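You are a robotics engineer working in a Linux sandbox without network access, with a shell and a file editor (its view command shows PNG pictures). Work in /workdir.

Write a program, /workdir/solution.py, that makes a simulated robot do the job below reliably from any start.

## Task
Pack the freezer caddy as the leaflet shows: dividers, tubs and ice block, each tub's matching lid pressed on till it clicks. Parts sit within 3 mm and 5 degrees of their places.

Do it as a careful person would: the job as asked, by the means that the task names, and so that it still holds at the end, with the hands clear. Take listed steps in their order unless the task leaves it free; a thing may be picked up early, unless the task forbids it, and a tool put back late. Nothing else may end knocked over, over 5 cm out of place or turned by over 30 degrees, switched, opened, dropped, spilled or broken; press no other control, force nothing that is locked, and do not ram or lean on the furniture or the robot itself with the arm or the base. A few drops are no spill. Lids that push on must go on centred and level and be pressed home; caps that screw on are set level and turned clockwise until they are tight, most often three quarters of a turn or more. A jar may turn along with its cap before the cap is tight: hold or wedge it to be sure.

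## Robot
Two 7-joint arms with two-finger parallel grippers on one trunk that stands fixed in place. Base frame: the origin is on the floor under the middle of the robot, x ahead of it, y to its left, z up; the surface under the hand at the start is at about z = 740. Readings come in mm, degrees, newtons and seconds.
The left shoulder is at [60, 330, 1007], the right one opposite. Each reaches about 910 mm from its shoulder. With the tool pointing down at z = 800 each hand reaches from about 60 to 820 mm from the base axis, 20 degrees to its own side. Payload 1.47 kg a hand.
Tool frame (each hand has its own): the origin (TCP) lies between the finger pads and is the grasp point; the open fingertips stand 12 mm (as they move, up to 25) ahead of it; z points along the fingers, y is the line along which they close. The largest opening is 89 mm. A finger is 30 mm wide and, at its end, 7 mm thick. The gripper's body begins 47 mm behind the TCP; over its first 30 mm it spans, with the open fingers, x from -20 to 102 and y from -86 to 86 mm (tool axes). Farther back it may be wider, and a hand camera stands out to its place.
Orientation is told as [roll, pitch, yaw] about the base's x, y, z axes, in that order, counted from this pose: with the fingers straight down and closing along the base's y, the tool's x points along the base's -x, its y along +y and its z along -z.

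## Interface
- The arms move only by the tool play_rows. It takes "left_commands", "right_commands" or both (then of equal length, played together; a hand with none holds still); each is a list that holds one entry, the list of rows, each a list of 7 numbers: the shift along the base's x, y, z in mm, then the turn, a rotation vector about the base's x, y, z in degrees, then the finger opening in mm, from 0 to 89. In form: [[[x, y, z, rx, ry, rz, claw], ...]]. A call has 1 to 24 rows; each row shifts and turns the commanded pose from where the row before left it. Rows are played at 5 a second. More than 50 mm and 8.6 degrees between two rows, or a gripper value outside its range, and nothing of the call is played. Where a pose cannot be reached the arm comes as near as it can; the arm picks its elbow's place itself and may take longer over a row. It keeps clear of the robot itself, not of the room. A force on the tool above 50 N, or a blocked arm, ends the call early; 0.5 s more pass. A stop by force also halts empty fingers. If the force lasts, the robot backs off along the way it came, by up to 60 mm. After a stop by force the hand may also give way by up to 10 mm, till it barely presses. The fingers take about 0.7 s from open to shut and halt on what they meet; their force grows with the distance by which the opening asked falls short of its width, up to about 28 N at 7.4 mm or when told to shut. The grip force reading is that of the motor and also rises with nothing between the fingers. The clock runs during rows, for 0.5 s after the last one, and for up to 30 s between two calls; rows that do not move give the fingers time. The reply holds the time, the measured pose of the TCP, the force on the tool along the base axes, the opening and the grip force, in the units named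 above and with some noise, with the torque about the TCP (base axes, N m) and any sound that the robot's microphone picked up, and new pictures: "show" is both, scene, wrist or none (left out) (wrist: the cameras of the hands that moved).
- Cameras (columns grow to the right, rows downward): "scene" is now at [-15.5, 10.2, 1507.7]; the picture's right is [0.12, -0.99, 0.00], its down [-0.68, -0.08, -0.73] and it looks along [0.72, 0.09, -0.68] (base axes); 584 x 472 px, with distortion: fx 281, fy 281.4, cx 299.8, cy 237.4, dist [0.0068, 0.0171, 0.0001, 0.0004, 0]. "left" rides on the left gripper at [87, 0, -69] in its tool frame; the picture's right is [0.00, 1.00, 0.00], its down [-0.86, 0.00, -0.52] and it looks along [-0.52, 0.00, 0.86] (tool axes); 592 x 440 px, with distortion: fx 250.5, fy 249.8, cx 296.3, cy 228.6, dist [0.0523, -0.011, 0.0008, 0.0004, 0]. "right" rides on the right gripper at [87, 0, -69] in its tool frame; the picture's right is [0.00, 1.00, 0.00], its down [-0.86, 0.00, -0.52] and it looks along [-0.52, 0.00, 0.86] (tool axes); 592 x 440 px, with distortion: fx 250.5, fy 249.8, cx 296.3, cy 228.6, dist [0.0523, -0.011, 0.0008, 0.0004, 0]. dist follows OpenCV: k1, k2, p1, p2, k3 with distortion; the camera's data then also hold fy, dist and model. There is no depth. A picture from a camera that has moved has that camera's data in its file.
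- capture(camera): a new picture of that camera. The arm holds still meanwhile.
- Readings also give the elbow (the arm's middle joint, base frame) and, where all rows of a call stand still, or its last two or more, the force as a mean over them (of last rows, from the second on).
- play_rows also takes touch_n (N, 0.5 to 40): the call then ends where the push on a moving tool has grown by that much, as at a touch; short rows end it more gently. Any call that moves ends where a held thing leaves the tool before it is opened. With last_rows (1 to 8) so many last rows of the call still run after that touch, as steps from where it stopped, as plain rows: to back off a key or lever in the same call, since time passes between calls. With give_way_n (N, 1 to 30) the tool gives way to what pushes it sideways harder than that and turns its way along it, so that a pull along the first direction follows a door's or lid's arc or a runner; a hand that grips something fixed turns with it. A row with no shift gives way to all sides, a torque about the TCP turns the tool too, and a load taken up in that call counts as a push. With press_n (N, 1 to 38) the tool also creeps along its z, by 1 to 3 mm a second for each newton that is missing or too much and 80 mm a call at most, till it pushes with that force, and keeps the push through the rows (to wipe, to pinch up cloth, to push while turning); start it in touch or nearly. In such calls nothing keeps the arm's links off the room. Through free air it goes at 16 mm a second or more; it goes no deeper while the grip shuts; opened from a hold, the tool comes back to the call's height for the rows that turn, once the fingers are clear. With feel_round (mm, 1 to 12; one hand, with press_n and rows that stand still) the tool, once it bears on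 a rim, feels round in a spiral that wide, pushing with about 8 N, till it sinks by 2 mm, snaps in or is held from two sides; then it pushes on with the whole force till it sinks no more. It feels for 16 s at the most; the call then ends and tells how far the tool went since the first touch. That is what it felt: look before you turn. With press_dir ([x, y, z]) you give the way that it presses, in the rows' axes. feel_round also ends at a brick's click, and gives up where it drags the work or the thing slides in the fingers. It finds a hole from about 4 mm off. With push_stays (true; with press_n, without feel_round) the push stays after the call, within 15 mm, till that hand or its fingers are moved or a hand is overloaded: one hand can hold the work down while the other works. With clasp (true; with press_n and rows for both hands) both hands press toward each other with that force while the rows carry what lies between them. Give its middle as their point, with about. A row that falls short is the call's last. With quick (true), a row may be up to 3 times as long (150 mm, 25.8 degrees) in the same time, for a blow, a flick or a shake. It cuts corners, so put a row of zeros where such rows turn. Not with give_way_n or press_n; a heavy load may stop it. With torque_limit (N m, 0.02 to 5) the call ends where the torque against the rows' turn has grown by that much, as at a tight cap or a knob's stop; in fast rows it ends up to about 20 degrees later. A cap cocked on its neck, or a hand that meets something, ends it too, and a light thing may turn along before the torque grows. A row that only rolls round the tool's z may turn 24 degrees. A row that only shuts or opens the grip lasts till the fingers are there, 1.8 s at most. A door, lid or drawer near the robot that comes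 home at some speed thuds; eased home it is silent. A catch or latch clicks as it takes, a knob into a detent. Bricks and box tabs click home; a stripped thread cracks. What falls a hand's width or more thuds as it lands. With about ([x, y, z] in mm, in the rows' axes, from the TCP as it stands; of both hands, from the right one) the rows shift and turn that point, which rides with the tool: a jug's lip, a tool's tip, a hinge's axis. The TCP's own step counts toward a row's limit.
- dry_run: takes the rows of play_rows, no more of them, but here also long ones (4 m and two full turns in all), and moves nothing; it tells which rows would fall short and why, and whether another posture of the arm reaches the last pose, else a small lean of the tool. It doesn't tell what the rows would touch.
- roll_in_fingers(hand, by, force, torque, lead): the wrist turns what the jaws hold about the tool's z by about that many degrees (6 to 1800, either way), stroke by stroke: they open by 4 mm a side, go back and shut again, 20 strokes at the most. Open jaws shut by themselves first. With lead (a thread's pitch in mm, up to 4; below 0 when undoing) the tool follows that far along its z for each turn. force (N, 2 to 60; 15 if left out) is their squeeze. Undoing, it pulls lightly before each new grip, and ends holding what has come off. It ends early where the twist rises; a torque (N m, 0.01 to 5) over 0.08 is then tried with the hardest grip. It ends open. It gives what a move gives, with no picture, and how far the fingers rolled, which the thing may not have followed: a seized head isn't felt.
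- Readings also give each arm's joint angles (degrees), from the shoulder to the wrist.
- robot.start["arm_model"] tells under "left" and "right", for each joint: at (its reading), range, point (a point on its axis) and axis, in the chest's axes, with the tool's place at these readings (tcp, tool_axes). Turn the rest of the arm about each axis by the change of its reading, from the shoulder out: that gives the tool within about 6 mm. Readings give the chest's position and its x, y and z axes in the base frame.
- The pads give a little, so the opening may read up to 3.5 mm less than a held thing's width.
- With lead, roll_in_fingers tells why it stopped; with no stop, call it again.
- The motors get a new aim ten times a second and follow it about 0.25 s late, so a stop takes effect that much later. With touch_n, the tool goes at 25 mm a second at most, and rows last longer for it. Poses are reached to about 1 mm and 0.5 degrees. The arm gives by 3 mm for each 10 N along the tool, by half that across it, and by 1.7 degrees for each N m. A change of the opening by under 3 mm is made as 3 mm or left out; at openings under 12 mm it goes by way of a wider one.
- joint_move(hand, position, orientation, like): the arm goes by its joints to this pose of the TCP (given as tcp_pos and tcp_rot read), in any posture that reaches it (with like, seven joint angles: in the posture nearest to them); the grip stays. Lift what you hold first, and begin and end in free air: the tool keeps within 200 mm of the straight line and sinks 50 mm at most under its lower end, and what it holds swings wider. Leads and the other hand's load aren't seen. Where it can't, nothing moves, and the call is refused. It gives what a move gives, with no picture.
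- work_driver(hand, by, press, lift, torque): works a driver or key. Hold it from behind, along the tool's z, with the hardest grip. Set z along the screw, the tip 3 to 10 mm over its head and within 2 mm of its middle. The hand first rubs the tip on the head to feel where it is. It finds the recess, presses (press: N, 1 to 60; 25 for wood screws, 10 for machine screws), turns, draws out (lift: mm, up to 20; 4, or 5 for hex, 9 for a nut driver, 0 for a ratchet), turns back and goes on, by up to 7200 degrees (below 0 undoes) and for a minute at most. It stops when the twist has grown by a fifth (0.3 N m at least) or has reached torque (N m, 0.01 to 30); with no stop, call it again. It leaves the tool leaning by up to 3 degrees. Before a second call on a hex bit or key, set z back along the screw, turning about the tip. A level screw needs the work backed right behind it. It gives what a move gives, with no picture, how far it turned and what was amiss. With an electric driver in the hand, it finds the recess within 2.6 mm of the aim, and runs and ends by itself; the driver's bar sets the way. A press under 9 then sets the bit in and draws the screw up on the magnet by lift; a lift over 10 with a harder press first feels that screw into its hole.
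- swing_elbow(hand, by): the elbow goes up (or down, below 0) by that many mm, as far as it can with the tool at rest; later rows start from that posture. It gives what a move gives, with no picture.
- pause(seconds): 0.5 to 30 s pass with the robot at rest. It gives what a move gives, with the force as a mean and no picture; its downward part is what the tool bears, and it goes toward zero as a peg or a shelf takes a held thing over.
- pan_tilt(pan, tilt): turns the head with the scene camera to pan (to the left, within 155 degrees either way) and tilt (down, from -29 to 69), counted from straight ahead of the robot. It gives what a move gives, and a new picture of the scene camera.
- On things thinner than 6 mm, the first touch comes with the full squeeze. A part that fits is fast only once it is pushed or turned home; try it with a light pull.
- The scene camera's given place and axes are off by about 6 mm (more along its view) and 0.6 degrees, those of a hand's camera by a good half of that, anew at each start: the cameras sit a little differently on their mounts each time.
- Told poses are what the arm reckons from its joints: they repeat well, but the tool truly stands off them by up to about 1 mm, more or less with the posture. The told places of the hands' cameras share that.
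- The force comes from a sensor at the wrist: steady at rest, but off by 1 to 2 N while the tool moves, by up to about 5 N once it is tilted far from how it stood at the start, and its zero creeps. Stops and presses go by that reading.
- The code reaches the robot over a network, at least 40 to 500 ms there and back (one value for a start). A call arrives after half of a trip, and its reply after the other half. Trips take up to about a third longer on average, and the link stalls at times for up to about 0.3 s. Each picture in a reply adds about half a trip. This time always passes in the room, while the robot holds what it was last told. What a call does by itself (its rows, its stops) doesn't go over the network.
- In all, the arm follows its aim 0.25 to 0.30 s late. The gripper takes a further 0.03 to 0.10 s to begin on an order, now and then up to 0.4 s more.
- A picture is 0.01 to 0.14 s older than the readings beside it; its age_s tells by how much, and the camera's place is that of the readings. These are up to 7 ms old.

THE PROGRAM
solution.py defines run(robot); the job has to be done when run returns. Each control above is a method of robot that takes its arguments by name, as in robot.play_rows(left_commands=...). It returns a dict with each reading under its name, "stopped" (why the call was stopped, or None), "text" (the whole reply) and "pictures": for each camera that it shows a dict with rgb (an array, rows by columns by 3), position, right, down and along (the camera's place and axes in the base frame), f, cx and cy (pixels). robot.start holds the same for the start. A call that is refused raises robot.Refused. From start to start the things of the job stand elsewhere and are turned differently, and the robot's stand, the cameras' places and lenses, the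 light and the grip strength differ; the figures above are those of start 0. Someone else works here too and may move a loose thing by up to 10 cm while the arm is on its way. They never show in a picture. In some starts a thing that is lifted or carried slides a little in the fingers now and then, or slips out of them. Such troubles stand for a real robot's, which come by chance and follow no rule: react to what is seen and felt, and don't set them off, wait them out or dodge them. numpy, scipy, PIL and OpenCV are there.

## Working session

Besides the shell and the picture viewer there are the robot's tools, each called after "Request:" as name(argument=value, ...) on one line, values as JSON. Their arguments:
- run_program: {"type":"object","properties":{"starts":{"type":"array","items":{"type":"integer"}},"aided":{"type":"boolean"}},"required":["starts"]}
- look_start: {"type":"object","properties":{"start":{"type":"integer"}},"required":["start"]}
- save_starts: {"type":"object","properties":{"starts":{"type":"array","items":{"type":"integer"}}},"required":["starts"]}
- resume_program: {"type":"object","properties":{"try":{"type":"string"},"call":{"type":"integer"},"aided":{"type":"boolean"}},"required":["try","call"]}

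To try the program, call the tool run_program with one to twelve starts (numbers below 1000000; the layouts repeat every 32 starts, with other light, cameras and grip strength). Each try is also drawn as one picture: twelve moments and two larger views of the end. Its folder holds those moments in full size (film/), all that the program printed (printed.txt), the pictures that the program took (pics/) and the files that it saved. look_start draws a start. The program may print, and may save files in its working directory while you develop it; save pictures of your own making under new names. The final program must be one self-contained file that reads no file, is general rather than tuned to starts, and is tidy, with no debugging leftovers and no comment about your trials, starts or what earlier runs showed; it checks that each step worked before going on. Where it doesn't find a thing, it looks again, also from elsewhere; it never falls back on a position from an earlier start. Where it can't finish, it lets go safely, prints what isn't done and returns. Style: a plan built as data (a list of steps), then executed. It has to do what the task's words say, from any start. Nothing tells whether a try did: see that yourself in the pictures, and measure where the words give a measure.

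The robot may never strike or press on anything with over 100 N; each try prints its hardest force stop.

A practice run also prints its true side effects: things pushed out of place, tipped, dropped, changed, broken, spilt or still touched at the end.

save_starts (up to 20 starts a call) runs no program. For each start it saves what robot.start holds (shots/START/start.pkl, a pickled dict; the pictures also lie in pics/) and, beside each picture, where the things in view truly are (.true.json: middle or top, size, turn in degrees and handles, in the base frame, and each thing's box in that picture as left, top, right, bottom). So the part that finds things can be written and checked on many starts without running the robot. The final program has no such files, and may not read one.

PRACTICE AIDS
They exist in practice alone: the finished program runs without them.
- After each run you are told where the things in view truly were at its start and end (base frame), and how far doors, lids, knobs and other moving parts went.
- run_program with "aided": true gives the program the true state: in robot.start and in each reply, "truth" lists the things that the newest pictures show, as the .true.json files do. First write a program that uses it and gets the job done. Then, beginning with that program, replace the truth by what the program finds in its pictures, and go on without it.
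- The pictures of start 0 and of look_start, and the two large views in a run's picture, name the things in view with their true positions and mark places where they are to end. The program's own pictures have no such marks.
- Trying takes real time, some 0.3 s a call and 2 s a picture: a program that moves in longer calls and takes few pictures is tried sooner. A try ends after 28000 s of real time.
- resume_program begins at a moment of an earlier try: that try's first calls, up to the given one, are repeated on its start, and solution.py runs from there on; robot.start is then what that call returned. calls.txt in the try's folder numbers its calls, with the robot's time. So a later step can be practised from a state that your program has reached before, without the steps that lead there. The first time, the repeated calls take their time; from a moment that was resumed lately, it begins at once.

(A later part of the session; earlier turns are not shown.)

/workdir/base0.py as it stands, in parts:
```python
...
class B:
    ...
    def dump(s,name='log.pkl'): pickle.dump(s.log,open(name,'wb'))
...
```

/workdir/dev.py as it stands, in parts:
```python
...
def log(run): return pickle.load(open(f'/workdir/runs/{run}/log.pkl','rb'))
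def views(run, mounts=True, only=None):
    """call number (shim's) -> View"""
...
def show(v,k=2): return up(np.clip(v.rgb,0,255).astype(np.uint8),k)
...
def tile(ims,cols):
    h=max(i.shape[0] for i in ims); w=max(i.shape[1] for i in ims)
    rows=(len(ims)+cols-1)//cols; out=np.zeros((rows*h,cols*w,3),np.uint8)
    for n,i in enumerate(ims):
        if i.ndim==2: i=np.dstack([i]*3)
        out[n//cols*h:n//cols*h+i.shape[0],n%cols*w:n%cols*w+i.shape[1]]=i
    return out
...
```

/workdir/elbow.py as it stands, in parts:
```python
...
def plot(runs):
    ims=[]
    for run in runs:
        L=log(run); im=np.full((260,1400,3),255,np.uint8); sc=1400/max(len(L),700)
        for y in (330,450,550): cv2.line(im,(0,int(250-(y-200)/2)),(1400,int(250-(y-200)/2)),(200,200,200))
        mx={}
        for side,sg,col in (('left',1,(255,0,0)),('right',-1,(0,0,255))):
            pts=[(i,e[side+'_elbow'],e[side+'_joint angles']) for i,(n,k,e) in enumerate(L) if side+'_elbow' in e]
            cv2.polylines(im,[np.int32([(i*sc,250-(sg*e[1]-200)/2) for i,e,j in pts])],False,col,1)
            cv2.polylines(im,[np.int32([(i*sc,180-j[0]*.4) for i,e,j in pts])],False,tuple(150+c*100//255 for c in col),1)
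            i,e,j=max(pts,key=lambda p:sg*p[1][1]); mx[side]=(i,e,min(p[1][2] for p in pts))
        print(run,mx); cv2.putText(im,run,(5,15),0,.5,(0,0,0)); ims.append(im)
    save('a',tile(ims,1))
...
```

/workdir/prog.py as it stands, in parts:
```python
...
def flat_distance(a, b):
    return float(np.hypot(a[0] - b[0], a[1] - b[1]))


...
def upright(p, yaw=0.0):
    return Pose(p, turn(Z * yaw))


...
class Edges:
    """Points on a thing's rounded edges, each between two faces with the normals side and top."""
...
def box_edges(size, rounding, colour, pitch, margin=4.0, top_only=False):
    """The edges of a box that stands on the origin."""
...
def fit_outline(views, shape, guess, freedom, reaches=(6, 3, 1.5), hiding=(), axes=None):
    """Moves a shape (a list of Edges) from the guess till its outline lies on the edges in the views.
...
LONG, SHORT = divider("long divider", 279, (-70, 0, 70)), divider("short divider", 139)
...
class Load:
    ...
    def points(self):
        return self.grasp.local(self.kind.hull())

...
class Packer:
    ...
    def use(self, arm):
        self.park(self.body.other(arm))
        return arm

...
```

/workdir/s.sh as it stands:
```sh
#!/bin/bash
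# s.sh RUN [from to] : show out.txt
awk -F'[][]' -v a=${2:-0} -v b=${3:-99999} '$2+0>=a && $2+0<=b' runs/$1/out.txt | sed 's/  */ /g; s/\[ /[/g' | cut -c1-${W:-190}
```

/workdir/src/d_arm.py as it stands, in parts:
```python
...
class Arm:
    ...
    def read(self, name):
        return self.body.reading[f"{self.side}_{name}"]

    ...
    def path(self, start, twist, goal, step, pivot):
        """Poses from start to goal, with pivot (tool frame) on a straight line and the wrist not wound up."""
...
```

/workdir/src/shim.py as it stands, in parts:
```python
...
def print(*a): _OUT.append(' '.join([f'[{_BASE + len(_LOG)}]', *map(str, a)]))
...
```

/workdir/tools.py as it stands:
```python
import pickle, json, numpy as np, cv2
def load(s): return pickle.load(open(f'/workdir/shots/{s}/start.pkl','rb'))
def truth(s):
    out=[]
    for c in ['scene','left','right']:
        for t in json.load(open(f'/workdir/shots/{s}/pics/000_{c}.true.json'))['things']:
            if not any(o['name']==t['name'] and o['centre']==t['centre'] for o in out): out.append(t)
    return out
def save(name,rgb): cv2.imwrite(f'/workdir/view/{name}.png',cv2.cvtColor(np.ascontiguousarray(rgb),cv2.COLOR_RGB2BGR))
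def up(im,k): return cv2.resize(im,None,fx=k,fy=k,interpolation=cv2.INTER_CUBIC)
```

```bash
cd /workdir && cat kin.py | head -80; cat slides.py; cat m4.py; ./s.sh 018_start7 0 160 | cut -c1-200
```

```text
import numpy as np
from scipy.spatial.transform import Rotation as Rot
from tools import *
R0=np.diag([-1.,1.,-1.])
def rpy(r=0,p=0,y=0): return Rot.from_euler('xyz',[r,p,y],degrees=True).as_matrix()@R0
def rv(axis,deg): return Rot.from_rotvec(np.array(axis,float)*deg,degrees=True).as_matrix()
def stretch(h,p,R):
    S=np.array([60,330 if h=='left' else -330,1007.])
    v=np.array(p)-247*R[:,2]-S
    a=v@R[:,2]; b=np.sqrt(v@v-a*a)
    return np.hypot(a,b-76)
if __name__=='__main__':
    for s in range(32):
        T=truth(s); L=[t for t in T if t['name']=='long divider'][0]; C=[t for t in T if t['name']=='freezer caddy'][0]
        c=np.array(L['centre']); a=np.radians(L['yaw']); u=np.array([np.cos(a),np.sin(a),0]); n=np.cross([0,0,1],u)
        out=[]
        for off,roll in [(0,0),(0,40),(35,30),(105,30),(105,45),(125,55)]:
            best=99
            for h,sg in(('left',-1),('right',1)):
                for al in np.arange(0,40,1.):
                    up_=np.array([0,0,1.])*np.cos(np.radians(al))-n*np.sin(np.radians(al))
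                    z=-up_*np.cos(np.radians(roll))-sg*u*np.sin(np.radians(roll))
                    y=np.cross(up_,u); R=np.c_[np.cross(y,z),y,z]
                    tip=c-[0,0,18]+sg*u*off+up_*22
                    if stretch(h,tip-24*z,R)<643: break
                best=min(best,al)
            out.append(int(best))
        cc=np.array(C['centre']); a=np.radians((C['yaw']%180)-180); u=np.array([np.cos(a),np.sin(a),0]); n=np.cross([0,0,1],u)
        need={}
        for h in('left','right'):
            S=np.array([60,330 if h=='left' else -330,0]); o=[]
            for j in (35,-35):
              for i in (-105,-35,35,105):
                p=cc+u*i+n*j; p[2]=830; d=p-S; d[2]=0; d/=np.linalg.norm(d)
                for al in range(40):
                    z=np.array([0,0,-1])*np.cos(np.radians(al))+d*np.sin(np.radians(al))
                    if stretch(h,p,np.c_[z,z,z])<643: break
                o.append(al)
            need[h]=o
        print(s,L['centre'][:2],L['yaw'],'misalign',out,'| caddy',C['yaw'],need)
"""true motion of held things relative to the tool, per carry"""
import sys
from dev import *
def carries(run):
    L=log(run); acc={}; held={}
    prev=None
    for i,(n,k,e) in enumerate(L):
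        acc={**acc,**e}
        if n=='none': continue
        for side in ('left','right'):
            if side+'_tcp_pos' not in acc: continue
            g=acc[side+'_grasp_force']>12 and acc[side+'_finger_gap']>2.5
            R=Rotation.from_euler("xyz", acc[side+"_tcp_rot"], degrees=True).as_matrix()@FINGERS_DOWN
            T=Pose(acc[side+'_tcp_pos'],R)
            if g and side not in held and prev:
                th=min(prev,key=lambda t:flat_distance(t['centre'],T.world(Z*20))+abs(t['centre'][2]-T.p[2]+20)*.5+(99 if not any(w in t['name'] for w in ('divider','tub','lid','ice')) else 0)-(100 if 'divider' in t['name'] and acc[side+'_finger_gap']<8 else 0))
                held[side]=(th['name'],T.inverse()@upright(th['centre'],th.get('yaw',0)),i+1,[],acc['time'])
            elif side in held and not g:
                name,rel,i0,obs,t0=held.pop(side); yield name,i0,obs,(e.get('stopped') or '')[:0]+('LOST after %.1f s'%(acc['time']-t0) if 'left the tool' in (e.get('stopped') or '') else '')
            elif side in held and n=='capture' and e.get('truth'):
                name,rel,i0,obs,t0=held[side]; ex=T@rel
                c=[t for t in e['truth'] if t['name']==name]
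                if c:
                    t=min(c,key=lambda t:np.linalg.norm(t['centre']-ex.p)); d=np.array(t['centre'])-ex.p
                    ax=upright((0,0,0),heading(R[:,1])-90)
                    obs.append((i+1,*(d@ax.R).round(0).astype(int).tolist(),t.get('tilt'),round(float(np.degrees(np.arccos(min(1,ex.R[2,2])))))))
        if n=='capture' and e.get('truth'): prev=e['truth']
if __name__=='__main__':
  for run in sys.argv[1:]:
    n=0
    for name,i0,obs,note in carries(run):
        n+=1
        if note or any(max(map(abs,o[1:4]))>=2.5 or abs((o[4] or 0)-o[5])>=2 for o in obs): print(run,n,name,i0,obs[:4],note)
    print(run,n,'carries')
from dev import *
from tools import load,truth
import time
class R: pass
def leaflet(long):
    p=long.p
    return Thing(Kind('leaflet',(420,330,10)),Pose((p[0]+35+82+8.7,p[1],745+143-5),turn(Y*30)@turn(Y*-90)@turn(Z*90)))
KN={'long divider':LONG,'short divider':SHORT,'ice block':ICE,'frozen tomato tub':TUBS['tomato'],'frozen broth tub':TUBS['broth'],'frozen spinach tub':TUBS['spinach'],'tub lid':LIDS['tomato']}
for s in range(32):
    r=R(); r.start=load(s); b=Body(r)
    T=truth(s); things=[Thing(KN[t['name']],upright((*t['centre'][:2],744),t['yaw'])) for t in T if t['name'] in KN]
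    c=[t for t in T if 'caddy' in t['name']][0]; caddy=upright((*c['centre'][:2],740),c['yaw'])
    lf=leaflet([t for t in things if t.kind is LONG][0].pose)
    cells=[(u,n) for u in (-105,-35,35,105) for n in (-35,35)]
    out=[]; t0=time.time()
    def rep(g,t,pl):
        a=g.arm; pk=t.pose@g.pick@g.hold; pt=pl@g.place@g.hold
        return f"{a.side[0]}{g.cost:.1f}(t{np.degrees(np.arccos(-g.hold.R[2,2])):.0f},l{np.degrees(np.arccos(min(1,g.pick.R[2,2]))):.0f},{a.stretch(pk):.0f}/{a.stretch(pt):.0f})"
    for t in things:
        around=[o for o in things if o is not t]+[lf]
        if t.kind is LONG: places=[upright((0,0,4))]
        elif t.kind is SHORT: places=[upright((u,0,4),90) for u in (-70,70)]
        else: places=[upright((u,n,4 if t.kind not in LIDS.values() else 52)) for u,n in ((-105,35),(105,35),(105,-35),(-105,-35))]
        gs=[]
        for p in places:
            pl=caddy@p
            ar=[lf]+([Thing(Kind('x',(60,60,60),30,0),caddy@upright((u,n,4))) for u,n in cells if flat_distance((u,n),p.p)>1] if t.kind not in (LONG,SHORT) else [])
            gs.append((choose_grip((b.left,b.right),t,around,pl,ar),t,pl))
        g=max(gs,key=lambda g:g[0].cost)
        if g[0].cost>4: out.append(t.kind.name+':'+rep(*g))
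    print(s,'%.0fs'%(time.time()-t0),c['centre'][:2],c['yaw'],' '.join(out),flush=True)
[2] elbow right [-55.1, -430.8, 1262.1] [-55.8, -369.0, 1278.0] [0.2 0.3 -0.1] None
[57] survey [489.78 4.29 740. ] -81.147321559231 19 2 [] [('spinach tub', 701, 415), ('red lid', 505, -408), ('yellow lid', 649, -413), ('green lid', 607, -326), ('spinach tub', 612, 231), (
[57] STEP 0 the long divider at 0, 0 mm from the caddy's middle
[57] take right cost 0.8 at [740.76 4.67 744. ] tilt [0. 20. 0.] -93.60911833855722
[59] spot [-0.82 2.26 -0.92 -0.18] 0.96 155
[62] spot [-0.35 -0.08 -1.23 0.02] 0.83 139
[63] gripped 3.9 25.3 [0.3 -0.3 0.4] [-0.05 -0.06 -0.54]
[67] in hand [0.41 -1.3 -0.31 0. 0. -0.18] 0.87 79 slid [-0.84 -1.26 -0.7 0. -1.2 -0.16] 0.94 [0.55 0.43]
[67] caddy [-0.85 -1.68 -1.59 -0.08] 0.96 243 [0.21 0.07 0.06]
[69] in hand [-0.09 -0.2 -0.33 0. 0. 0.02] 0.87 79 slid [-2.02 -0.14 -0.16 0. -2.3 0.08] 0.93 [0.57 0.44]
[70] lowered [0.35 0.22 -0.1 ] [-0.01 0.09 -0. ] [0.4 -0.3 0.5]
[74] caddy [-0.26 0.13 -1.6 0.05] 0.99 249 [0.16 0.09 0.06]
[74] OFF [-0.44 -0.16 -0.91 0.06] 0.89 118
[74] STEP 1 the short divider at -70, 0 mm from the caddy's middle
[74] take right cost 0.4 at [661.88 -68.42 744. ] tilt [0. 10. 0.] -93.66049506428891
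[76] spot [-0.53 1.67 -0.57 -0.73] 0.95 135
[79] spot [-0.01 -0.11 -0.58 -0.01] 0.65 92
[80] gripped 3.9 25.7 [0.2 0.1 0.7] [-0.02 -0.04 0.97]
[84] in hand [1.69 0.05 -0.55 0. 0. -0.08] 1.0 63 slid [0.83 0.03 -1.21 0. -1.69 -0.05] 0.97 [0.54 2.01]
[84] caddy [-0.28 -0.64 -1.44 0.04] 0.96 356 [0.09 0.06 0.04]
[86] in hand [0.04 -0.02 -0.41 0. 0. -0.11] 1.0 61 slid [-0.64 -0.02 -0.96 0. -1.4 -0.08] 1.0 [0.59 1.96]
[87] lowered [0.36 0.47 -0.4 ] [0.02 -0.1 0.04] [-0.1 -0.1 1.3]
[91] caddy [-0.33 0.05 -1.36 0.03] 0.98 360 [0.08 0.05 0.04]
[91] OFF [0.34 0.55 -1.27 -0.03] 0.82 74
[91] STEP 2 the short divider at 0, 0 mm from the caddy's middle
[91] take right cost 0.4 at [697.86 -71.1 744. ] tilt [0. 10. 0.] -93.72009581757571
[93] spot [-0.64 4.09 -0.93 -0.74] 1.0 123
[96] spot [-0. -0.44 -0.65 -0.08] 0.55 78
[96] Trouble with the short divider at 0, 0 mm from the caddy's middle: the short divider is not where it was
[113] elbow right [53.1, -224.1, 1285.0] [77.0, -279.9, 1299.9] [0. -0.4 -0.2] None
[116] elbow right [213.1, -310.0, 1262.1] [177.0, -277.9, 1275.9] [0. 0. 0.3] None
[117] survey [487.96 6.02 740. ] -81.11916838058326 17 2 [] [('spinach tub', 701, 415), ('red lid', 506, -408), ('yellow lid', 514, -317), ('yellow lid', 649, -413), ('broth tub', 608, 413),
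[117] take right cost 0.4 at [694.48 -71.3 744. ] tilt [0. 10. 0.] -94.40698944495769
[119] spot [-0.16 0.22 -0.83 -0.05] 0.97 138
[122] spot [-0. 0.02 -0.67 -0.08] 0.58 83
[123] gripped 3.9 26.2 [0.2 0.2 1. ] [-0.55 -0.24 0.97]
[127] in hand [1.25 -0.14 -0.25 0. 0. -0.06] 1.0 62 slid [0.65 -0.12 -0.66 0. -1.15 -0.01] 1.0 [0.53 1.89]
[127] caddy [0.6 -0.39 -1.38 0. ] 0.96 348 [0.08 0.06 0.04]
[129] in hand [0.27 -0.2 -0.31 0. 0. -0.09] 1.0 63 slid [-0.54 -0.17 -0.9 0. -1.65 -0.03] 1.0 [0.54 1.93]
[130] lowered [0.45 -0.09 -0.1 ] [0.02 -0.1 -0.13] [-0.3 0.1 0.5]
[134] caddy [0.3 0.74 -1.47 -0.03] 0.96 353 [0.08 0.05 0.04]
[134] OFF [0.19 0.05 -1.13 -0.15] 0.8 72
[134] STEP 3 the short divider at 70, 0 mm from the caddy's middle
[134] take right cost 0.5 at [672.64 86.63 744. ] tilt [0. 20. 0.] -94.2623657579046
[136] spot [0.14 3.34 -0.89 -0.62] 1.0 123
[139] spot [-0.22 -0.11 -0.87 -0.04] 0.77 109
[140] gripped 3.9 25.2 [0. -0.1 0.6] [0.44 -0.25 -0.14]
[144] in hand [0.8 -0.67 -0.66 0. 0. -0.08] 0.94 62 slid [-0.47 -0.66 -1.04 0. -1.69 -0.08] 1.0 [0.47 2.85]
[144] caddy [-0.37 0.12 -1.48 0.02] 0.96 318 [0.1 0.07 0.04]
[146] in hand [0.3 0.75 -0.8 0. 0. -0.04] 1.0 66 slid [-0.96 0.73 -0.97 0. -1.86 -0.03] 1.0 [0.45 2.92]
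[147] lowered [0.13 -0.24 0.01] [0.19 0.03 -0.22] [0. -0.2 0.3]
[151] caddy [-0.31 -0.14 -1.32 -0.02] 1.0 262 [0.12 0.07 0.05]
[151] OFF [-0.08 0.25 -1.01 -0.17] 0.62 56
[151] STEP 4 the tomato tub at -105, 35 mm from the caddy's middle
[152] take left cost 0.9 at [684.46 335.78 744. ] tilt [0. 5. 0.] 180.0
[154] spot [0.6 -0.06 0.51 0. ] 0.89 57
[157] spot [-0.08 -0.06 0.81 0. ] 0.89 50
[158] gripped 53.4 27.7 [0.9 0.8 1. ] [0.13 -0.42 1.06]
```

```bash
cd /workdir && cat > m8.py <<'EOF'
"""collect divider views with true poses -> div.pkl"""
import re,pickle
from dev import *
out=[]
for run in sorted(glob.glob('runs/018_*')):
    run=os.path.basename(run); lines=open(f'runs/{run}/out.txt').read().split('\n')
    cur=None; want={}; nspot=0
    for l in lines:
        m=re.match(r'\[(\d+)\]\s+(\w+)',l)
        if not m: continue
        n=int(m[1])
        if m[2]=='STEP': cur='divider' in l and ('long' if 'long' in l else 'short')
        if m[2]=='take': nspot=0
        if cur and m[2]=='spot': nspot+=1; want[n]=(cur,f'spot{nspot}',l)
        if cur and m[2]=='OFF': want[n]=(cur,'off',l)
    V=views(run,only=set(want))
    for n,v in V.items():
        kind,cat,l=want[n]
        ts=[t for t in v.truth if t['name'].startswith(kind+' divider')]
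        if not ts: continue
        if cat=='off':
            c=[t for t in v.truth if 'caddy' in t['name']][0]; ts=[t for t in ts if flat_distance(t['centre'],c['centre'])<90]
            if not ts: continue
        t=min(ts,key=lambda t:flat_distance(t['centre'],v.tool.p))
        v.maps={}; v.rgb=v.rgb.astype(np.float16)
        out.append((run,n,kind,cat,v,t,l))
pickle.dump(out,open('div.pkl','wb')); print(len(out))
EOF
python3 m8.py; python3 - <<'EOF'
import pickle
for r in pickle.load(open('/workdir/div.pkl','rb'))[:12]: print(r[0],r[1],r[2],r[3],r[5],r[6][-40:])
EOF
```

```text
146
018_start10 60 long spot1 {'name': 'long divider', 'centre': [735.0, 134.0, 762.0], 'size': [279.0, 4.0, 36.0], 'yaw': -92.0, 'tilt': 0, 'foot_top_z': [744.0, 780.0]}  spot [-0.11  0.26 -1.46  0.05] 0.96 205
018_start10 63 long spot2 {'name': 'long divider', 'centre': [735.0, 134.0, 762.0], 'size': [279.0, 4.0, 36.0], 'yaw': -92.0, 'tilt': 0, 'foot_top_z': [744.0, 780.0]}  spot [ 0.74  0.06 -1.76 -0.06] 0.94 160
018_start10 75 long off {'name': 'long divider', 'centre': [519.0, 155.0, 762.0], 'size': [279.0, 4.0, 36.0], 'yaw': -88.0, 'tilt': 0, 'foot_top_z': [744.0, 780.0]}   OFF [ 0.67  0.32 -1.44  0.05] 0.92 147
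018_start10 77 short spot1 {'name': 'short divider', 'centre': [659.0, 59.0, 762.0], 'size': [139.0, 4.0, 36.0], 'yaw': -92.0, 'tilt': 0, 'foot_top_z': [744.0, 780.0]}  spot [ 0.55  0.57 -1.19  0.11] 0.99 108
018_start10 80 short spot2 {'name': 'short divider', 'centre': [659.0, 59.0, 762.0], 'size': [139.0, 4.0, 36.0], 'yaw': -92.0, 'tilt': 0, 'foot_top_z': [744.0, 780.0]}  spot [-0.06 -0.24 -1.68  0.03] 0.92 113
018_start10 92 short off {'name': 'short divider', 'centre': [517.0, 224.0, 762.0], 'size': [139.0, 4.0, 36.0], 'yaw': 2.0, 'tilt': 0, 'foot_top_z': [744.0, 780.0]}     OFF [ 0.47  0.24 -0.9   0.05] 0.5 45
018_start10 94 short off {'name': 'short divider', 'centre': [517.0, 224.0, 762.0], 'size': [139.0, 4.0, 36.0], 'yaw': 2.0, 'tilt': 0, 'foot_top_z': [744.0, 780.0]}    OFF [ 0.58  0.09 -0.55  0.14] 0.66 59
018_start10 96 short spot1 {'name': 'short divider', 'centre': [693.0, 57.0, 762.0], 'size': [139.0, 4.0, 36.0], 'yaw': -92.0, 'tilt': 0, 'foot_top_z': [744.0, 780.0]}   spot [ 0.67  1.9  -1.03  0.15] 1.0 142
018_start10 99 short spot2 {'name': 'short divider', 'centre': [693.0, 57.0, 762.0], 'size': [139.0, 4.0, 36.0], 'yaw': -92.0, 'tilt': 0, 'foot_top_z': [744.0, 780.0]}   spot [ 0.05  0.18 -1.52 -0.05] 1.0 123
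018_start10 111 short off {'name': 'short divider', 'centre': [518.0, 223.0, 762.0], 'size': [139.0, 4.0, 36.0], 'yaw': 2.0, 'tilt': 0, 'foot_top_z': [744.0, 780.0]}    OFF [ 0.53  0.35 -0.79  0.04] 0.48 43
018_start10 114 short off {'name': 'short divider', 'centre': [518.0, 223.0, 762.0], 'size': [139.0, 4.0, 36.0], 'yaw': 2.0, 'tilt': 0, 'foot_top_z': [744.0, 780.0]}     OFF [ 0.34  0.62 -0.62  0.02] 0.6 54
018_start10 116 short spot1 {'name': 'short divider', 'centre': [664.0, 215.0, 762.0], 'size': [139.0, 4.0, 36.0], 'yaw': -92.0, 'tilt': 0, 'foot_top_z': [744.0, 780.0]}   spot [ 0.4   1.8  -1.14  0.04] 1.0 142
```

```bash
cd /workdir && cat > m9.py <<'EOF'
from dev import *
D=pickle.load(open('div.pkl','rb'))
for r in D: r[4].rgb=r[4].rgb.astype(np.float32)
def sup(l): return float(l.split()[-2])
sel=sorted([r for r in D if r[3]=='spot2'],key=lambda r:sup(r[6]))[:3]+sorted([r for r in D if r[3]=='off'],key=lambda r:sup(r[6]))[:12:4]
ims=[]
for run,n,kind,cat,v,t,l in sel:
    print(run,n,kind,cat,l)
    ims.append(show(v,1))
save('a',tile(ims,3))
EOF
python3 m9.py
```

```text
018_start18 134 short spot2 [134]    spot [ 0.25  0.2  -1.4   0.05] 0.37 33
018_start17 64 long spot2 [64]    spot [ 0.53  0.62 -1.28 -0.06] 0.48 46
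018_start17 151 short spot2 [151]    spot [ 0.02  0.14 -1.33  0.02] 0.54 49
018_start6 119 short off [119]    OFF [-0.52  0.62 -0.68  0.05] 0.42 38
018_start10 92 short off [92]    OFF [ 0.47  0.24 -0.9   0.05] 0.5 45
018_start9 111 short off [111]    OFF [-0.25 -0.06 -0.89  0.04] 0.52 47
```

View /workdir/view/a.png

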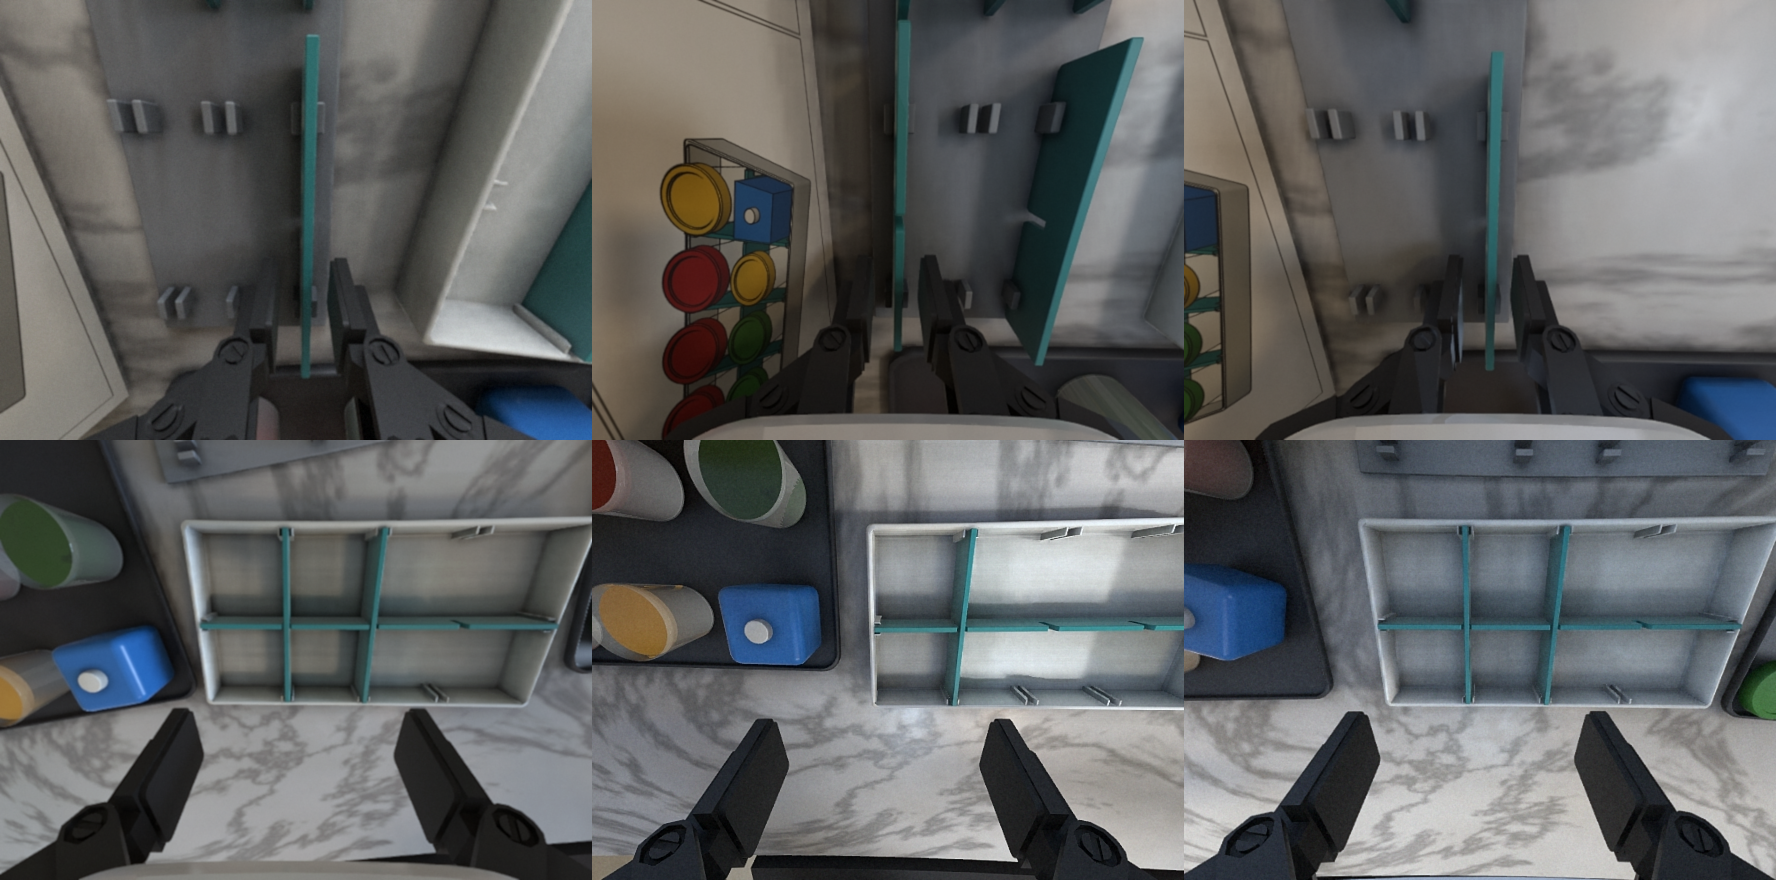

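```bash
cd /workdir && cat > m10.py <<'EOF'
from dev import *
D=pickle.load(open('div.pkl','rb'))
for r in D: r[4].rgb=r[4].rgb.astype(np.float32)
def top_model(kind,w=4.0):
    L=kind.size[0]
    e=box_edges((L,w,36),0,'teal',4,5,top_only=True); e.top=np.zeros(3)
    keep=np.abs(e.along[:,0])>0.5
    e=Edges(e.points[keep],e.along[keep],e.side[keep],np.zeros(3),0,'teal')
    return (e,kind.shape[1])
def far_model(kind,w=4.0):
    L=kind.size[0]
    e=box_edges((L,w,36),0.3,'teal',4,5,top_only=True)
    return (e,kind.shape[1])
def both(kind): return (kind.shape[0],)+top_model(kind)
from collections import defaultdict
res=defaultdict(list)
for run,n,kind,cat,v,t,l in D:
    K=LONG if kind=='long' else SHORT
    pose=upright((*t['centre'][:2],t['centre'][2]-18),t['yaw'])
    if abs(pose.p[2]-744)>1 or t['tilt']>3: continue
    for name,shape in (('cur',K.shape),('top4',top_model(K)),('top3.6',top_model(K,3.6)),('far',far_model(K))):
        w=3 if cat=='spot2' else 4
        f=fit_outline([v],shape,pose,(w,w,1,0,0,100*w/K.size[0]),(1.5*w,3,1.5))
        res[cat,kind,name].append((f.support,f.count,*f.change[[0,1,2,5]]))
for k in sorted(res):
    a=np.array(res[k]); print(k,len(a),'sup',np.percentile(a[:,0],[0,10,50]),'n',a[:,1].min(),'mean',a[:,2:].mean(0),'sd',a[:,2:].std(0))
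EOF
python3 m10.py
```

```text
('off', 'long', 'cur') 12 sup [0.82 0.84 0.89] n 102.0 mean [-0.21  0.06 -1.51  0.02] sd [0.81 0.78 0.41 0.33]
('off', 'long', 'far') 12 sup [0.78 0.79 0.89] n 58.0 mean [-0.17 -0.03 -1.07  0.02] sd [0.79 0.79 0.35 0.34]
('off', 'long', 'top3.6') 12 sup [0.47 0.86 0.9 ] n 71.0 mean [-0.14 -0.07 -0.98  0.01] sd [0.78 0.79 0.31 0.35]
('off', 'long', 'top4') 12 sup [0.48 0.85 0.9 ] n 72.0 mean [-0.1  -0.07 -0.97  0.01] sd [0.75 0.83 0.47 0.35]
('off', 'short', 'cur') 36 sup [0.49 0.54 0.83] n 44.0 mean [ 0.04 -0.24 -0.96  0.04] sd [1.24 1.14 0.35 0.28]
('off', 'short', 'far') 36 sup [0.88 0.9  1.  ] n 38.0 mean [ 0.11 -0.11 -0.61  0.01] sd [1.21 1.05 0.21 0.28]
('off', 'short', 'top3.6') 36 sup [0.82 0.95 1.  ] n 61.0 mean [ 0.11 -0.05 -0.46 -0.01] sd [1.18 1.03 0.22 0.27]
('off', 'short', 'top4') 36 sup [0.91 0.95 1.  ] n 67.0 mean [ 0.13 -0.06 -0.47 -0.02] sd [1.19 1.02 0.16 0.28]
('spot1', 'long', 'cur') 14 sup [0.58 0.69 0.93] n 76.0 mean [ 0.14  0.03 -1.04  0.04] sd [1.   0.93 0.31 0.26]
('spot1', 'long', 'far') 14 sup [0.81 0.82 0.91] n 56.0 mean [ 0.09 -0.02 -0.86  0.03] sd [0.9  0.91 0.34 0.28]
('spot1', 'long', 'top3.6') 14 sup [0.72 0.82 0.92] n 82.0 mean [ 0.14 -0.08 -0.85  0.03] sd [0.96 0.92 0.28 0.26]
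('spot1', 'long', 'top4') 14 sup [0.78 0.82 0.92] n 91.0 mean [ 0.18 -0.1  -0.84  0.04] sd [1.06 0.91 0.34 0.27]
('spot1', 'short', 'cur') 35 sup [0.94 0.97 1.  ] n 87.0 mean [-0.45 -0.   -0.84 -0.03] sd [1.08 0.86 0.41 0.27]
('spot1', 'short', 'far') 35 sup [0.93 1.   1.  ] n 43.0 mean [-0.44  0.01 -0.86 -0.04] sd [1.07 0.86 0.39 0.27]
('spot1', 'short', 'top3.6') 35 sup [0.7  0.95 1.  ] n 52.0 mean [-0.46 -0.02 -0.59 -0.04] sd [1.08 0.84 0.31 0.27]
('spot1', 'short', 'top4') 35 sup [0.74 0.95 1.  ] n 55.0 mean [-0.43 -0.02 -0.77 -0.03] sd [1.08 0.85 0.34 0.27]
('spot2', 'long', 'cur') 14 sup [0.48 0.55 0.85] n 46.0 mean [ 0.14 -0.13 -1.21  0.04] sd [1.07 0.86 0.76 0.29]
('spot2', 'long', 'far') 14 sup [0.73 0.76 0.84] n 44.0 mean [ 0.14 -0.11 -0.91  0.02] sd [1.03 0.9  0.48 0.28]
('spot2', 'long', 'top3.6') 14 sup [0.76 0.8  0.87] n 72.0 mean [ 0.43 -0.17 -0.51  0.04] sd [0.9  0.93 0.84 0.26]
('spot2', 'long', 'top4') 14 sup [0.79 0.81 0.88] n 72.0 mean [ 0.16 -0.15 -0.97  0.05] sd [1.05 0.9  0.43 0.27]
('spot2', 'short', 'cur') 35 sup [0.38 0.61 0.99] n 34.0 mean [-0.5  -0.02 -0.88 -0.04] sd [1.07 0.84 0.53 0.28]
('spot2', 'short', 'far') 35 sup [0.93 0.98 1.  ] n 41.0 mean [-0.5   0.02 -0.89 -0.04] sd [1.07 0.89 0.49 0.28]
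('spot2', 'short', 'top3.6') 35 sup [0.7  0.95 1.  ] n 52.0 mean [-0.45  0.02 -0.76 -0.05] sd [0.97 0.89 0.56 0.28]
('spot2', 'short', 'top4') 35 sup [0.77 0.95 1.  ] n 57.0 mean [-0.5   0.   -0.92 -0.03] sd [1.07 0.88 0.49 0.28]
```

```bash
cd /workdir && grep -h -B3 -A1 "FELL" runs/018_*/out.txt | cut -c1-420; grep -l "left the tool" runs/*/out.txt; python3 slides.py 013_start1 013_start2 013_start3 013_start4 $(ls runs | grep 018) | cut -c1-220
```

```text
[118]    spot [ 0.11  0.46 -1.14  0.06] 1.0 109
[119]    gripped 4.0 26.2 [ 0.1 -0.3 -0.4] [-0.29 -0.64 -0.23]
[122] Trouble with the short divider at 70, 0 mm from the caddy's middle: the left arm was stopped in row 5 (left hand): the held thing left the tool; the commanded pose is now the measured one
[126] FELL [('long divider', [554.0, 100.0, 762.0], 0), ('short divider', [554.0, 99.0, 762.0], 0), ('short divider', [554.0, 169.0, 762.0], 0), ('short divider', [686.0, 55.0, 756.0], 53)]
[136]    elbow left [-57.1, 401.9, 1271.0] [-56.9, 374.0, 1277.2] [0.3 0.  0.4] None
runs/013_start1/out.txt
runs/013_start3/out.txt
runs/018_start9/out.txt
013_start1 1 short divider 80 [(84, 19, 173, -128, 0, 6), (86, 20, 172, -44, 0, 6)] 
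013_start1 13 frozen broth tub 320 [(324, -11, 258, -76, 0, 0), (326, 45, 258, -62, 0, 0)] 
013_start1 18 tub lid 432 [(436, -17, 61, -29, 0, 0), (438, -4, 8, -15, 0, 0)] 
013_start1 19 frozen broth tub 462 [(466, -194, 18, -77, 0, 0), (468, -111, 20, -64, 0, 4)] 
013_start1 20 frozen broth tub 492 [(496, -396, 79, -73, 0, 0), (498, -339, 78, -61, 0, 0)] 
013_start1 22 ice block 531 [] LOST after 5.6 s
013_start1 22 carries
013_start2 1 short divider 99 [(103, -284, -33, -131, 0, 6), (105, -282, -34, -49, 0, 6)] 
013_start2 6 short divider 298 [(302, 1, -1, 1, 1, 2), (304, 0, -1, 0, 0, 2)] 
013_start2 14 tub lid 526 [(530, 1, 1, 0, 35, 0)] 
013_start2 18 carries
013_start3 1 short divider 98 [(102, 22, 183, -126, 0, 4), (104, 23, 183, -42, 0, 4)] 
013_start3 10 tub lid 248 [] LOST after 4.6 s
013_start3 10 carries
013_start4 1 short divider 82 [(86, -9, -188, -129, 0, 4), (88, -9, -189, -45, 0, 4)] 
013_start4 5 short divider 180 [(184, 0, -1, -1, 0, 2), (186, 0, 0, 0, 0, 2)] 
013_start4 13 frozen broth tub 363 [(367, 66, 229, -78, 0, 0), (369, 122, 228, -65, 0, 0)] 
013_start4 17 frozen broth tub 446 [(450, 15, 361, -77, 0, 0), (452, 102, 361, -63, 0, 0)] 
013_start4 18 frozen broth tub 479 [(483, -187, 226, -77, 0, 0), (485, -95, 225, -66, 0, 2)] 
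013_start4 22 frozen broth tub 537 [(541, -320, 184, -75, 0, 0), (543, -264, 184, -61, 0, 0)] 
013_start4 24 carries
018_start10 4 carries
018_start11 1 short divider 65 [(69, -271, -90, -131, 0, 6), (71, -271, -90, -48, 0, 6)] 
018_start11 4 short divider 119 [(123, 1, 1, 0, 0, 4), (125, 0, 0, 1, 0, 4)] 
018_start11 12 tub lid 287 [(291, 99, -146, -27, 0, 0), (293, 171, -146, -14, 0, 0)] 
018_start11 16 frozen broth tub 373 [(377, -207, 449, -77, 0, 0), (379, -148, 450, -64, 0, 0)] 
018_start11 17 frozen broth tub 397 [(402, -301, 48, -79, 0, 1), (404, -218, 48, -65, 0, 0), (408, -303, 47, -77, 0, 1), (410, -219, 49, -64, 0, 1)] 
018_start11 18 frozen broth tub 434 [(438, -508, 3, -75, 0, 0), (440, -451, 1, -65, 0, 0)] 
018_start11 19 carries
018_start12 1 short divider 63 [(67, -217, -131, -128, 0, 6), (69, -215, -131, -45, 0, 6)] 
018_start12 4 short divider 116 [(120, 0, -2, 1, 0, 2), (122, 0, -2, 0, 0, 2)] 
018_start12 12 short divider 290 [(294, -319, 8, -76, 0, 0), (296, -246, 8, -63, 0, 0)] 
018_start12 16 short divider 373 [(377, -229, 315, -78, 0, 0), (379, -173, 315, -63, 0, 1)] 
018_start12 17 short divider 395 [(399, 77, 85, -78, 0, 1), (401, 134, 83, -65, 0, 1)] 
018_start12 19 frozen broth tub 433 [(437, -16, 47, -76, 0, 0), (439, 62, 48, -64, 0, 0)] 
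018_start12 20 carries
018_start14 3 short divider 106 [(110, 0, 3, -1, 0, 0), (112, 0, 2, -1, 0, 0)] 
018_start14 10 tub lid 241 [(245, 0, 2, 1, 0, 0), (247, 0, 2, 1, 0, 0), (251, 0, 1, 0, 5, 0), (253, 0, 2, 1, 5, 0)] 
018_start14 12 short divider 300 [(304, 209, 233, -79, 0, 1), (306, 217, 279, -64, 0, 0)] 
018_start14 16 frozen broth tub 386 [(390, -565, 201, -73, 0, 0), (392, -508, 201, -61, 0, 1)] 
018_start14 17 frozen broth tub 416 [(420, -285, 15, -77, 0, 0), (422, -199, 14, -64, 0, 0)] 
018_start14 18 frozen broth tub 444 [(448, -187, 326, -77, 0, 0), (450, -129, 325, -63, 0, 0)] 
018_start14 19 carries
018_start15 1 short divider 65 [(69, 42, -209, -134, 0, 8), (71, 44, -209, -50, 0, 8)] 
018_start15 4 short divider 118 [(122, -2, 1, 1, 0, 2), (124, -2, 1, 1, 0, 2)] 
018_start15 13 tub lid 348 [(352, -148, -117, -28, 0, 0), (354, -92, -117, -14, 0, 0), (358, 122, 124, -76, 0, 0), (360, -93, -118, -15, 0, 0)] 
018_start15 18 tub lid 446 [(451, -111, 75, -27, 0, 1)] 
018_start15 19 tub lid 485 [(489, -109, 75, -28, 0, 0), (491, -55, 74, -14, 0, 0)] 
018_start15 20 frozen broth tub 516 [(521, -205, 48, -77, 0, 0), (523, -130, 51, -64, 0, 0)] 
018_start15 21 tub lid 547 [(551, -139, -42, -29, 0, 0), (553, -82, -41, -16, 0, 0)] 
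018_start15 22 carries
018_start16 1 short divider 63 [(68, 20, 198, -128, 0, 6), (70, 22, 198, -44, 0, 6)] 
018_start16 4 short divider 137 [(141, -1, 1, 0, 0, 2), (143, -1, 1, 0, 0, 2), (147, -1, 0, 0, 0, 2), (149, -1, 1, 0, 0, 2)] 
018_start16 4 carries
018_start17 2 carries
018_start18 1 short divider 64 [(69, -29, 183, -127, 0, 4), (71, -30, 183, -44, 0, 4)] 
018_start18 2 carries
018_start19 1 short divider 88 [(93, -266, -62, -127, 0, 4), (95, -265, -61, -43, 0, 4)] 
018_start19 3 short divider 125 [(129, 0, 0, -3, 4, 0), (131, 1, 1, -3, 4, 0), (135, 0, 1, -1, 0, 0), (137, 0, 1, -3, 3, 0)] 
018_start19 4 short divider 155 [(159, 0, 1, 0, 0, 2), (161, 0, 1, 1, 0, 2)] 
018_start19 7 frozen tomato tub 208 [(212, 3, 0, -6, 3, 0), (214, 2, 0, -5, 5, 2)] 
018_start19 14 short divider 344 [(348, 140, 230, -77, 0, 0), (350, 196, 230, -63, 0, 0)] 
018_start19 16 frozen spinach tub 385 [(389, 0, -1, -3, 1, 1), (391, 0, 0, -3, 1, 1)] 
018_start19 19 frozen broth tub 461 [(465, -250, 388, -77, 0, 0), (467, -192, 384, -63, 0, 0), (471, -248, 385, -78, 0, 0), (473, -192, 383, -64, 0, 0)] 
018_start19 21 frozen broth tub 504 [(508, -16, 37, -75, 0, 0), (510, 40, 38, -64, 0, 0)] 
018_start19 23 frozen broth tub 542 [(546, -455, -72, -74, 0, 0), (548, -399, -72, -61, 0, 0)] 
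018_start19 25 carries
018_start6 1 short divider 66 [(70, -19, 194, -123, 0, 0), (72, -17, 193, -41, 0, 0)] 
018_start6 4 carries
018_start7 1 short divider 63 [(67, 22, 193, -124, 0, 0), (69, 23, 193, -40, 0, 0)] 
018_start7 14 frozen broth tub 334 [(338, -12, 223, -76, 0, 0), (340, 44, 222, -62, 0, 0)] 
018_start7 17 frozen broth tub 397 [(401, 0, 1, -4, 0, 0), (403, 0, 2, -4, 1, 0)] 
018_start7 18 frozen broth tub 415 [(419, -39, 341, -76, 0, 0), (421, 22, 339, -62, 0, 0)] 
018_start7 19 frozen broth tub 444 [(448, 96, 145, -75, 0, 0), (450, 154, 143, -62, 0, 0)] 
018_start7 20 frozen broth tub 472 [(476, -391, 68, -79, 0, 0), (478, -334, 66, -65, 0, 0)] 
018_start7 21 carries
018_start9 1 short divider 64 [(68, -1, -194, -124, 0, 0), (70, -2, -194, -41, 0, 0)] 
018_start9 4 short divider 119 [] LOST after 4.5 s
018_start9 4 carries
```

```bash
cd /workdir && cat > m11.py <<'EOF'
from dev import *
import matplotlib; matplotlib.use('Agg'); import matplotlib.pyplot as plt
import sys
runs=sys.argv[1:]
fig,ax=plt.subplots(len(runs),2,figsize=(16,2.6*len(runs)),squeeze=False)
for r,run in enumerate(runs):
    L=log(run)
    for c,side in enumerate(('left','right')):
        J=np.array([(i,*e[side+'_joint angles']) for i,(n,k,e) in enumerate(L) if side+'_joint angles' in e])
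        for j in (1,2,3,5): ax[r,c].plot(J[:,0],J[:,j],label=f'j{j}')
        ax[r,c].set_title(run+' '+side); ax[r,c].grid()
ax[0,0].legend(); plt.tight_layout(); plt.savefig('view/a.png',dpi=80)
EOF
python3 m11.py 018_start15 018_start7 018_start19 018_start12; python3 -c "
from tools import *
m=load(0)['arm_model']
for s in m: print(s,m[s])"
```

```text
left {'at': [64.03, -25.95, -45.15, 113.66, -18.12, 85.48, -156.58], 'range': [[-175.0, 175.0], [-116.0, 118.0], [-175.0, 175.0], [-3.0, 181.0], [-175.0, 175.0], [-95.0, 178.0], [-175.0, 175.0]], 'point': [[60.0, 330.0, 0.0], [60.0, 330.0, 0.0], [3.9, 445.3, 263.5], [51.9, 431.6, 279.7], [380.1, 315.9, 326.3], [380.1, 315.9, 326.3], [449.9, 285.7, 229.4]], 'axis': [[0.0, 0.0, -1.0], [0.899, 0.4379, 0.0], [0.1916, -0.3935, -0.8991], [0.355, 0.8819, -0.3103], [-0.915, 0.3958, 0.0782], [0.397, 0.9178, -0.0002], [-0.0006, 0.0004, 1.0]], 'slides': [False, False, False, False, False, False, False], 'tcp': [450.0, 285.7, 79.6], 'tool_axes': [[-1.0, -0.0005, -0.0006], [-0.0005, 1.0, -0.0004], [0.0006, -0.0004, -1.0]]}
right {'at': [86.96, -19.45, -51.97, 112.97, -15.49, 79.51, -140.41], 'range': [[-175.0, 175.0], [-116.0, 118.0], [-175.0, 175.0], [-3.0, 181.0], [-175.0, 175.0], [-95.0, 178.0], [-175.0, 175.0]], 'point': [[60.0, -330.0, 0.0], [60.0, -330.0, 0.0], [54.8, -427.4, 276.3], [97.7, -399.1, 287.1], [381.3, -192.4, 299.2], [381.3, -192.4, 299.2], [440.2, -144.0, 202.4]], 'axis': [[0.0, 0.0, 1.0], [-0.9986, 0.0531, 0.0], [-0.0177, -0.3324, 0.943], [-0.5757, 0.7744, 0.2622], [0.7595, 0.6253, -0.1792], [-0.6357, 0.772, -0.0005], [0.0025, 0.0015, -1.0]], 'slides': [False, False, False, False, False, False, False], 'tcp': [440.6, -143.7, 52.6], 'tool_axes': [[-1.0, 0.0021, -0.0025], [0.0021, 1.0, 0.0015], [0.0025, 0.0015,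 -1.0]]}Traceback (most recent call last):
  File "/workdir/m11.py", line 2, in <module>
    import matplotlib; matplotlib.use('Agg'); import matplotlib.pyplot as plt
    ^^^^^^^^^^^^^^^^^
ModuleNotFoundError: No module named 'matplotlib'
```

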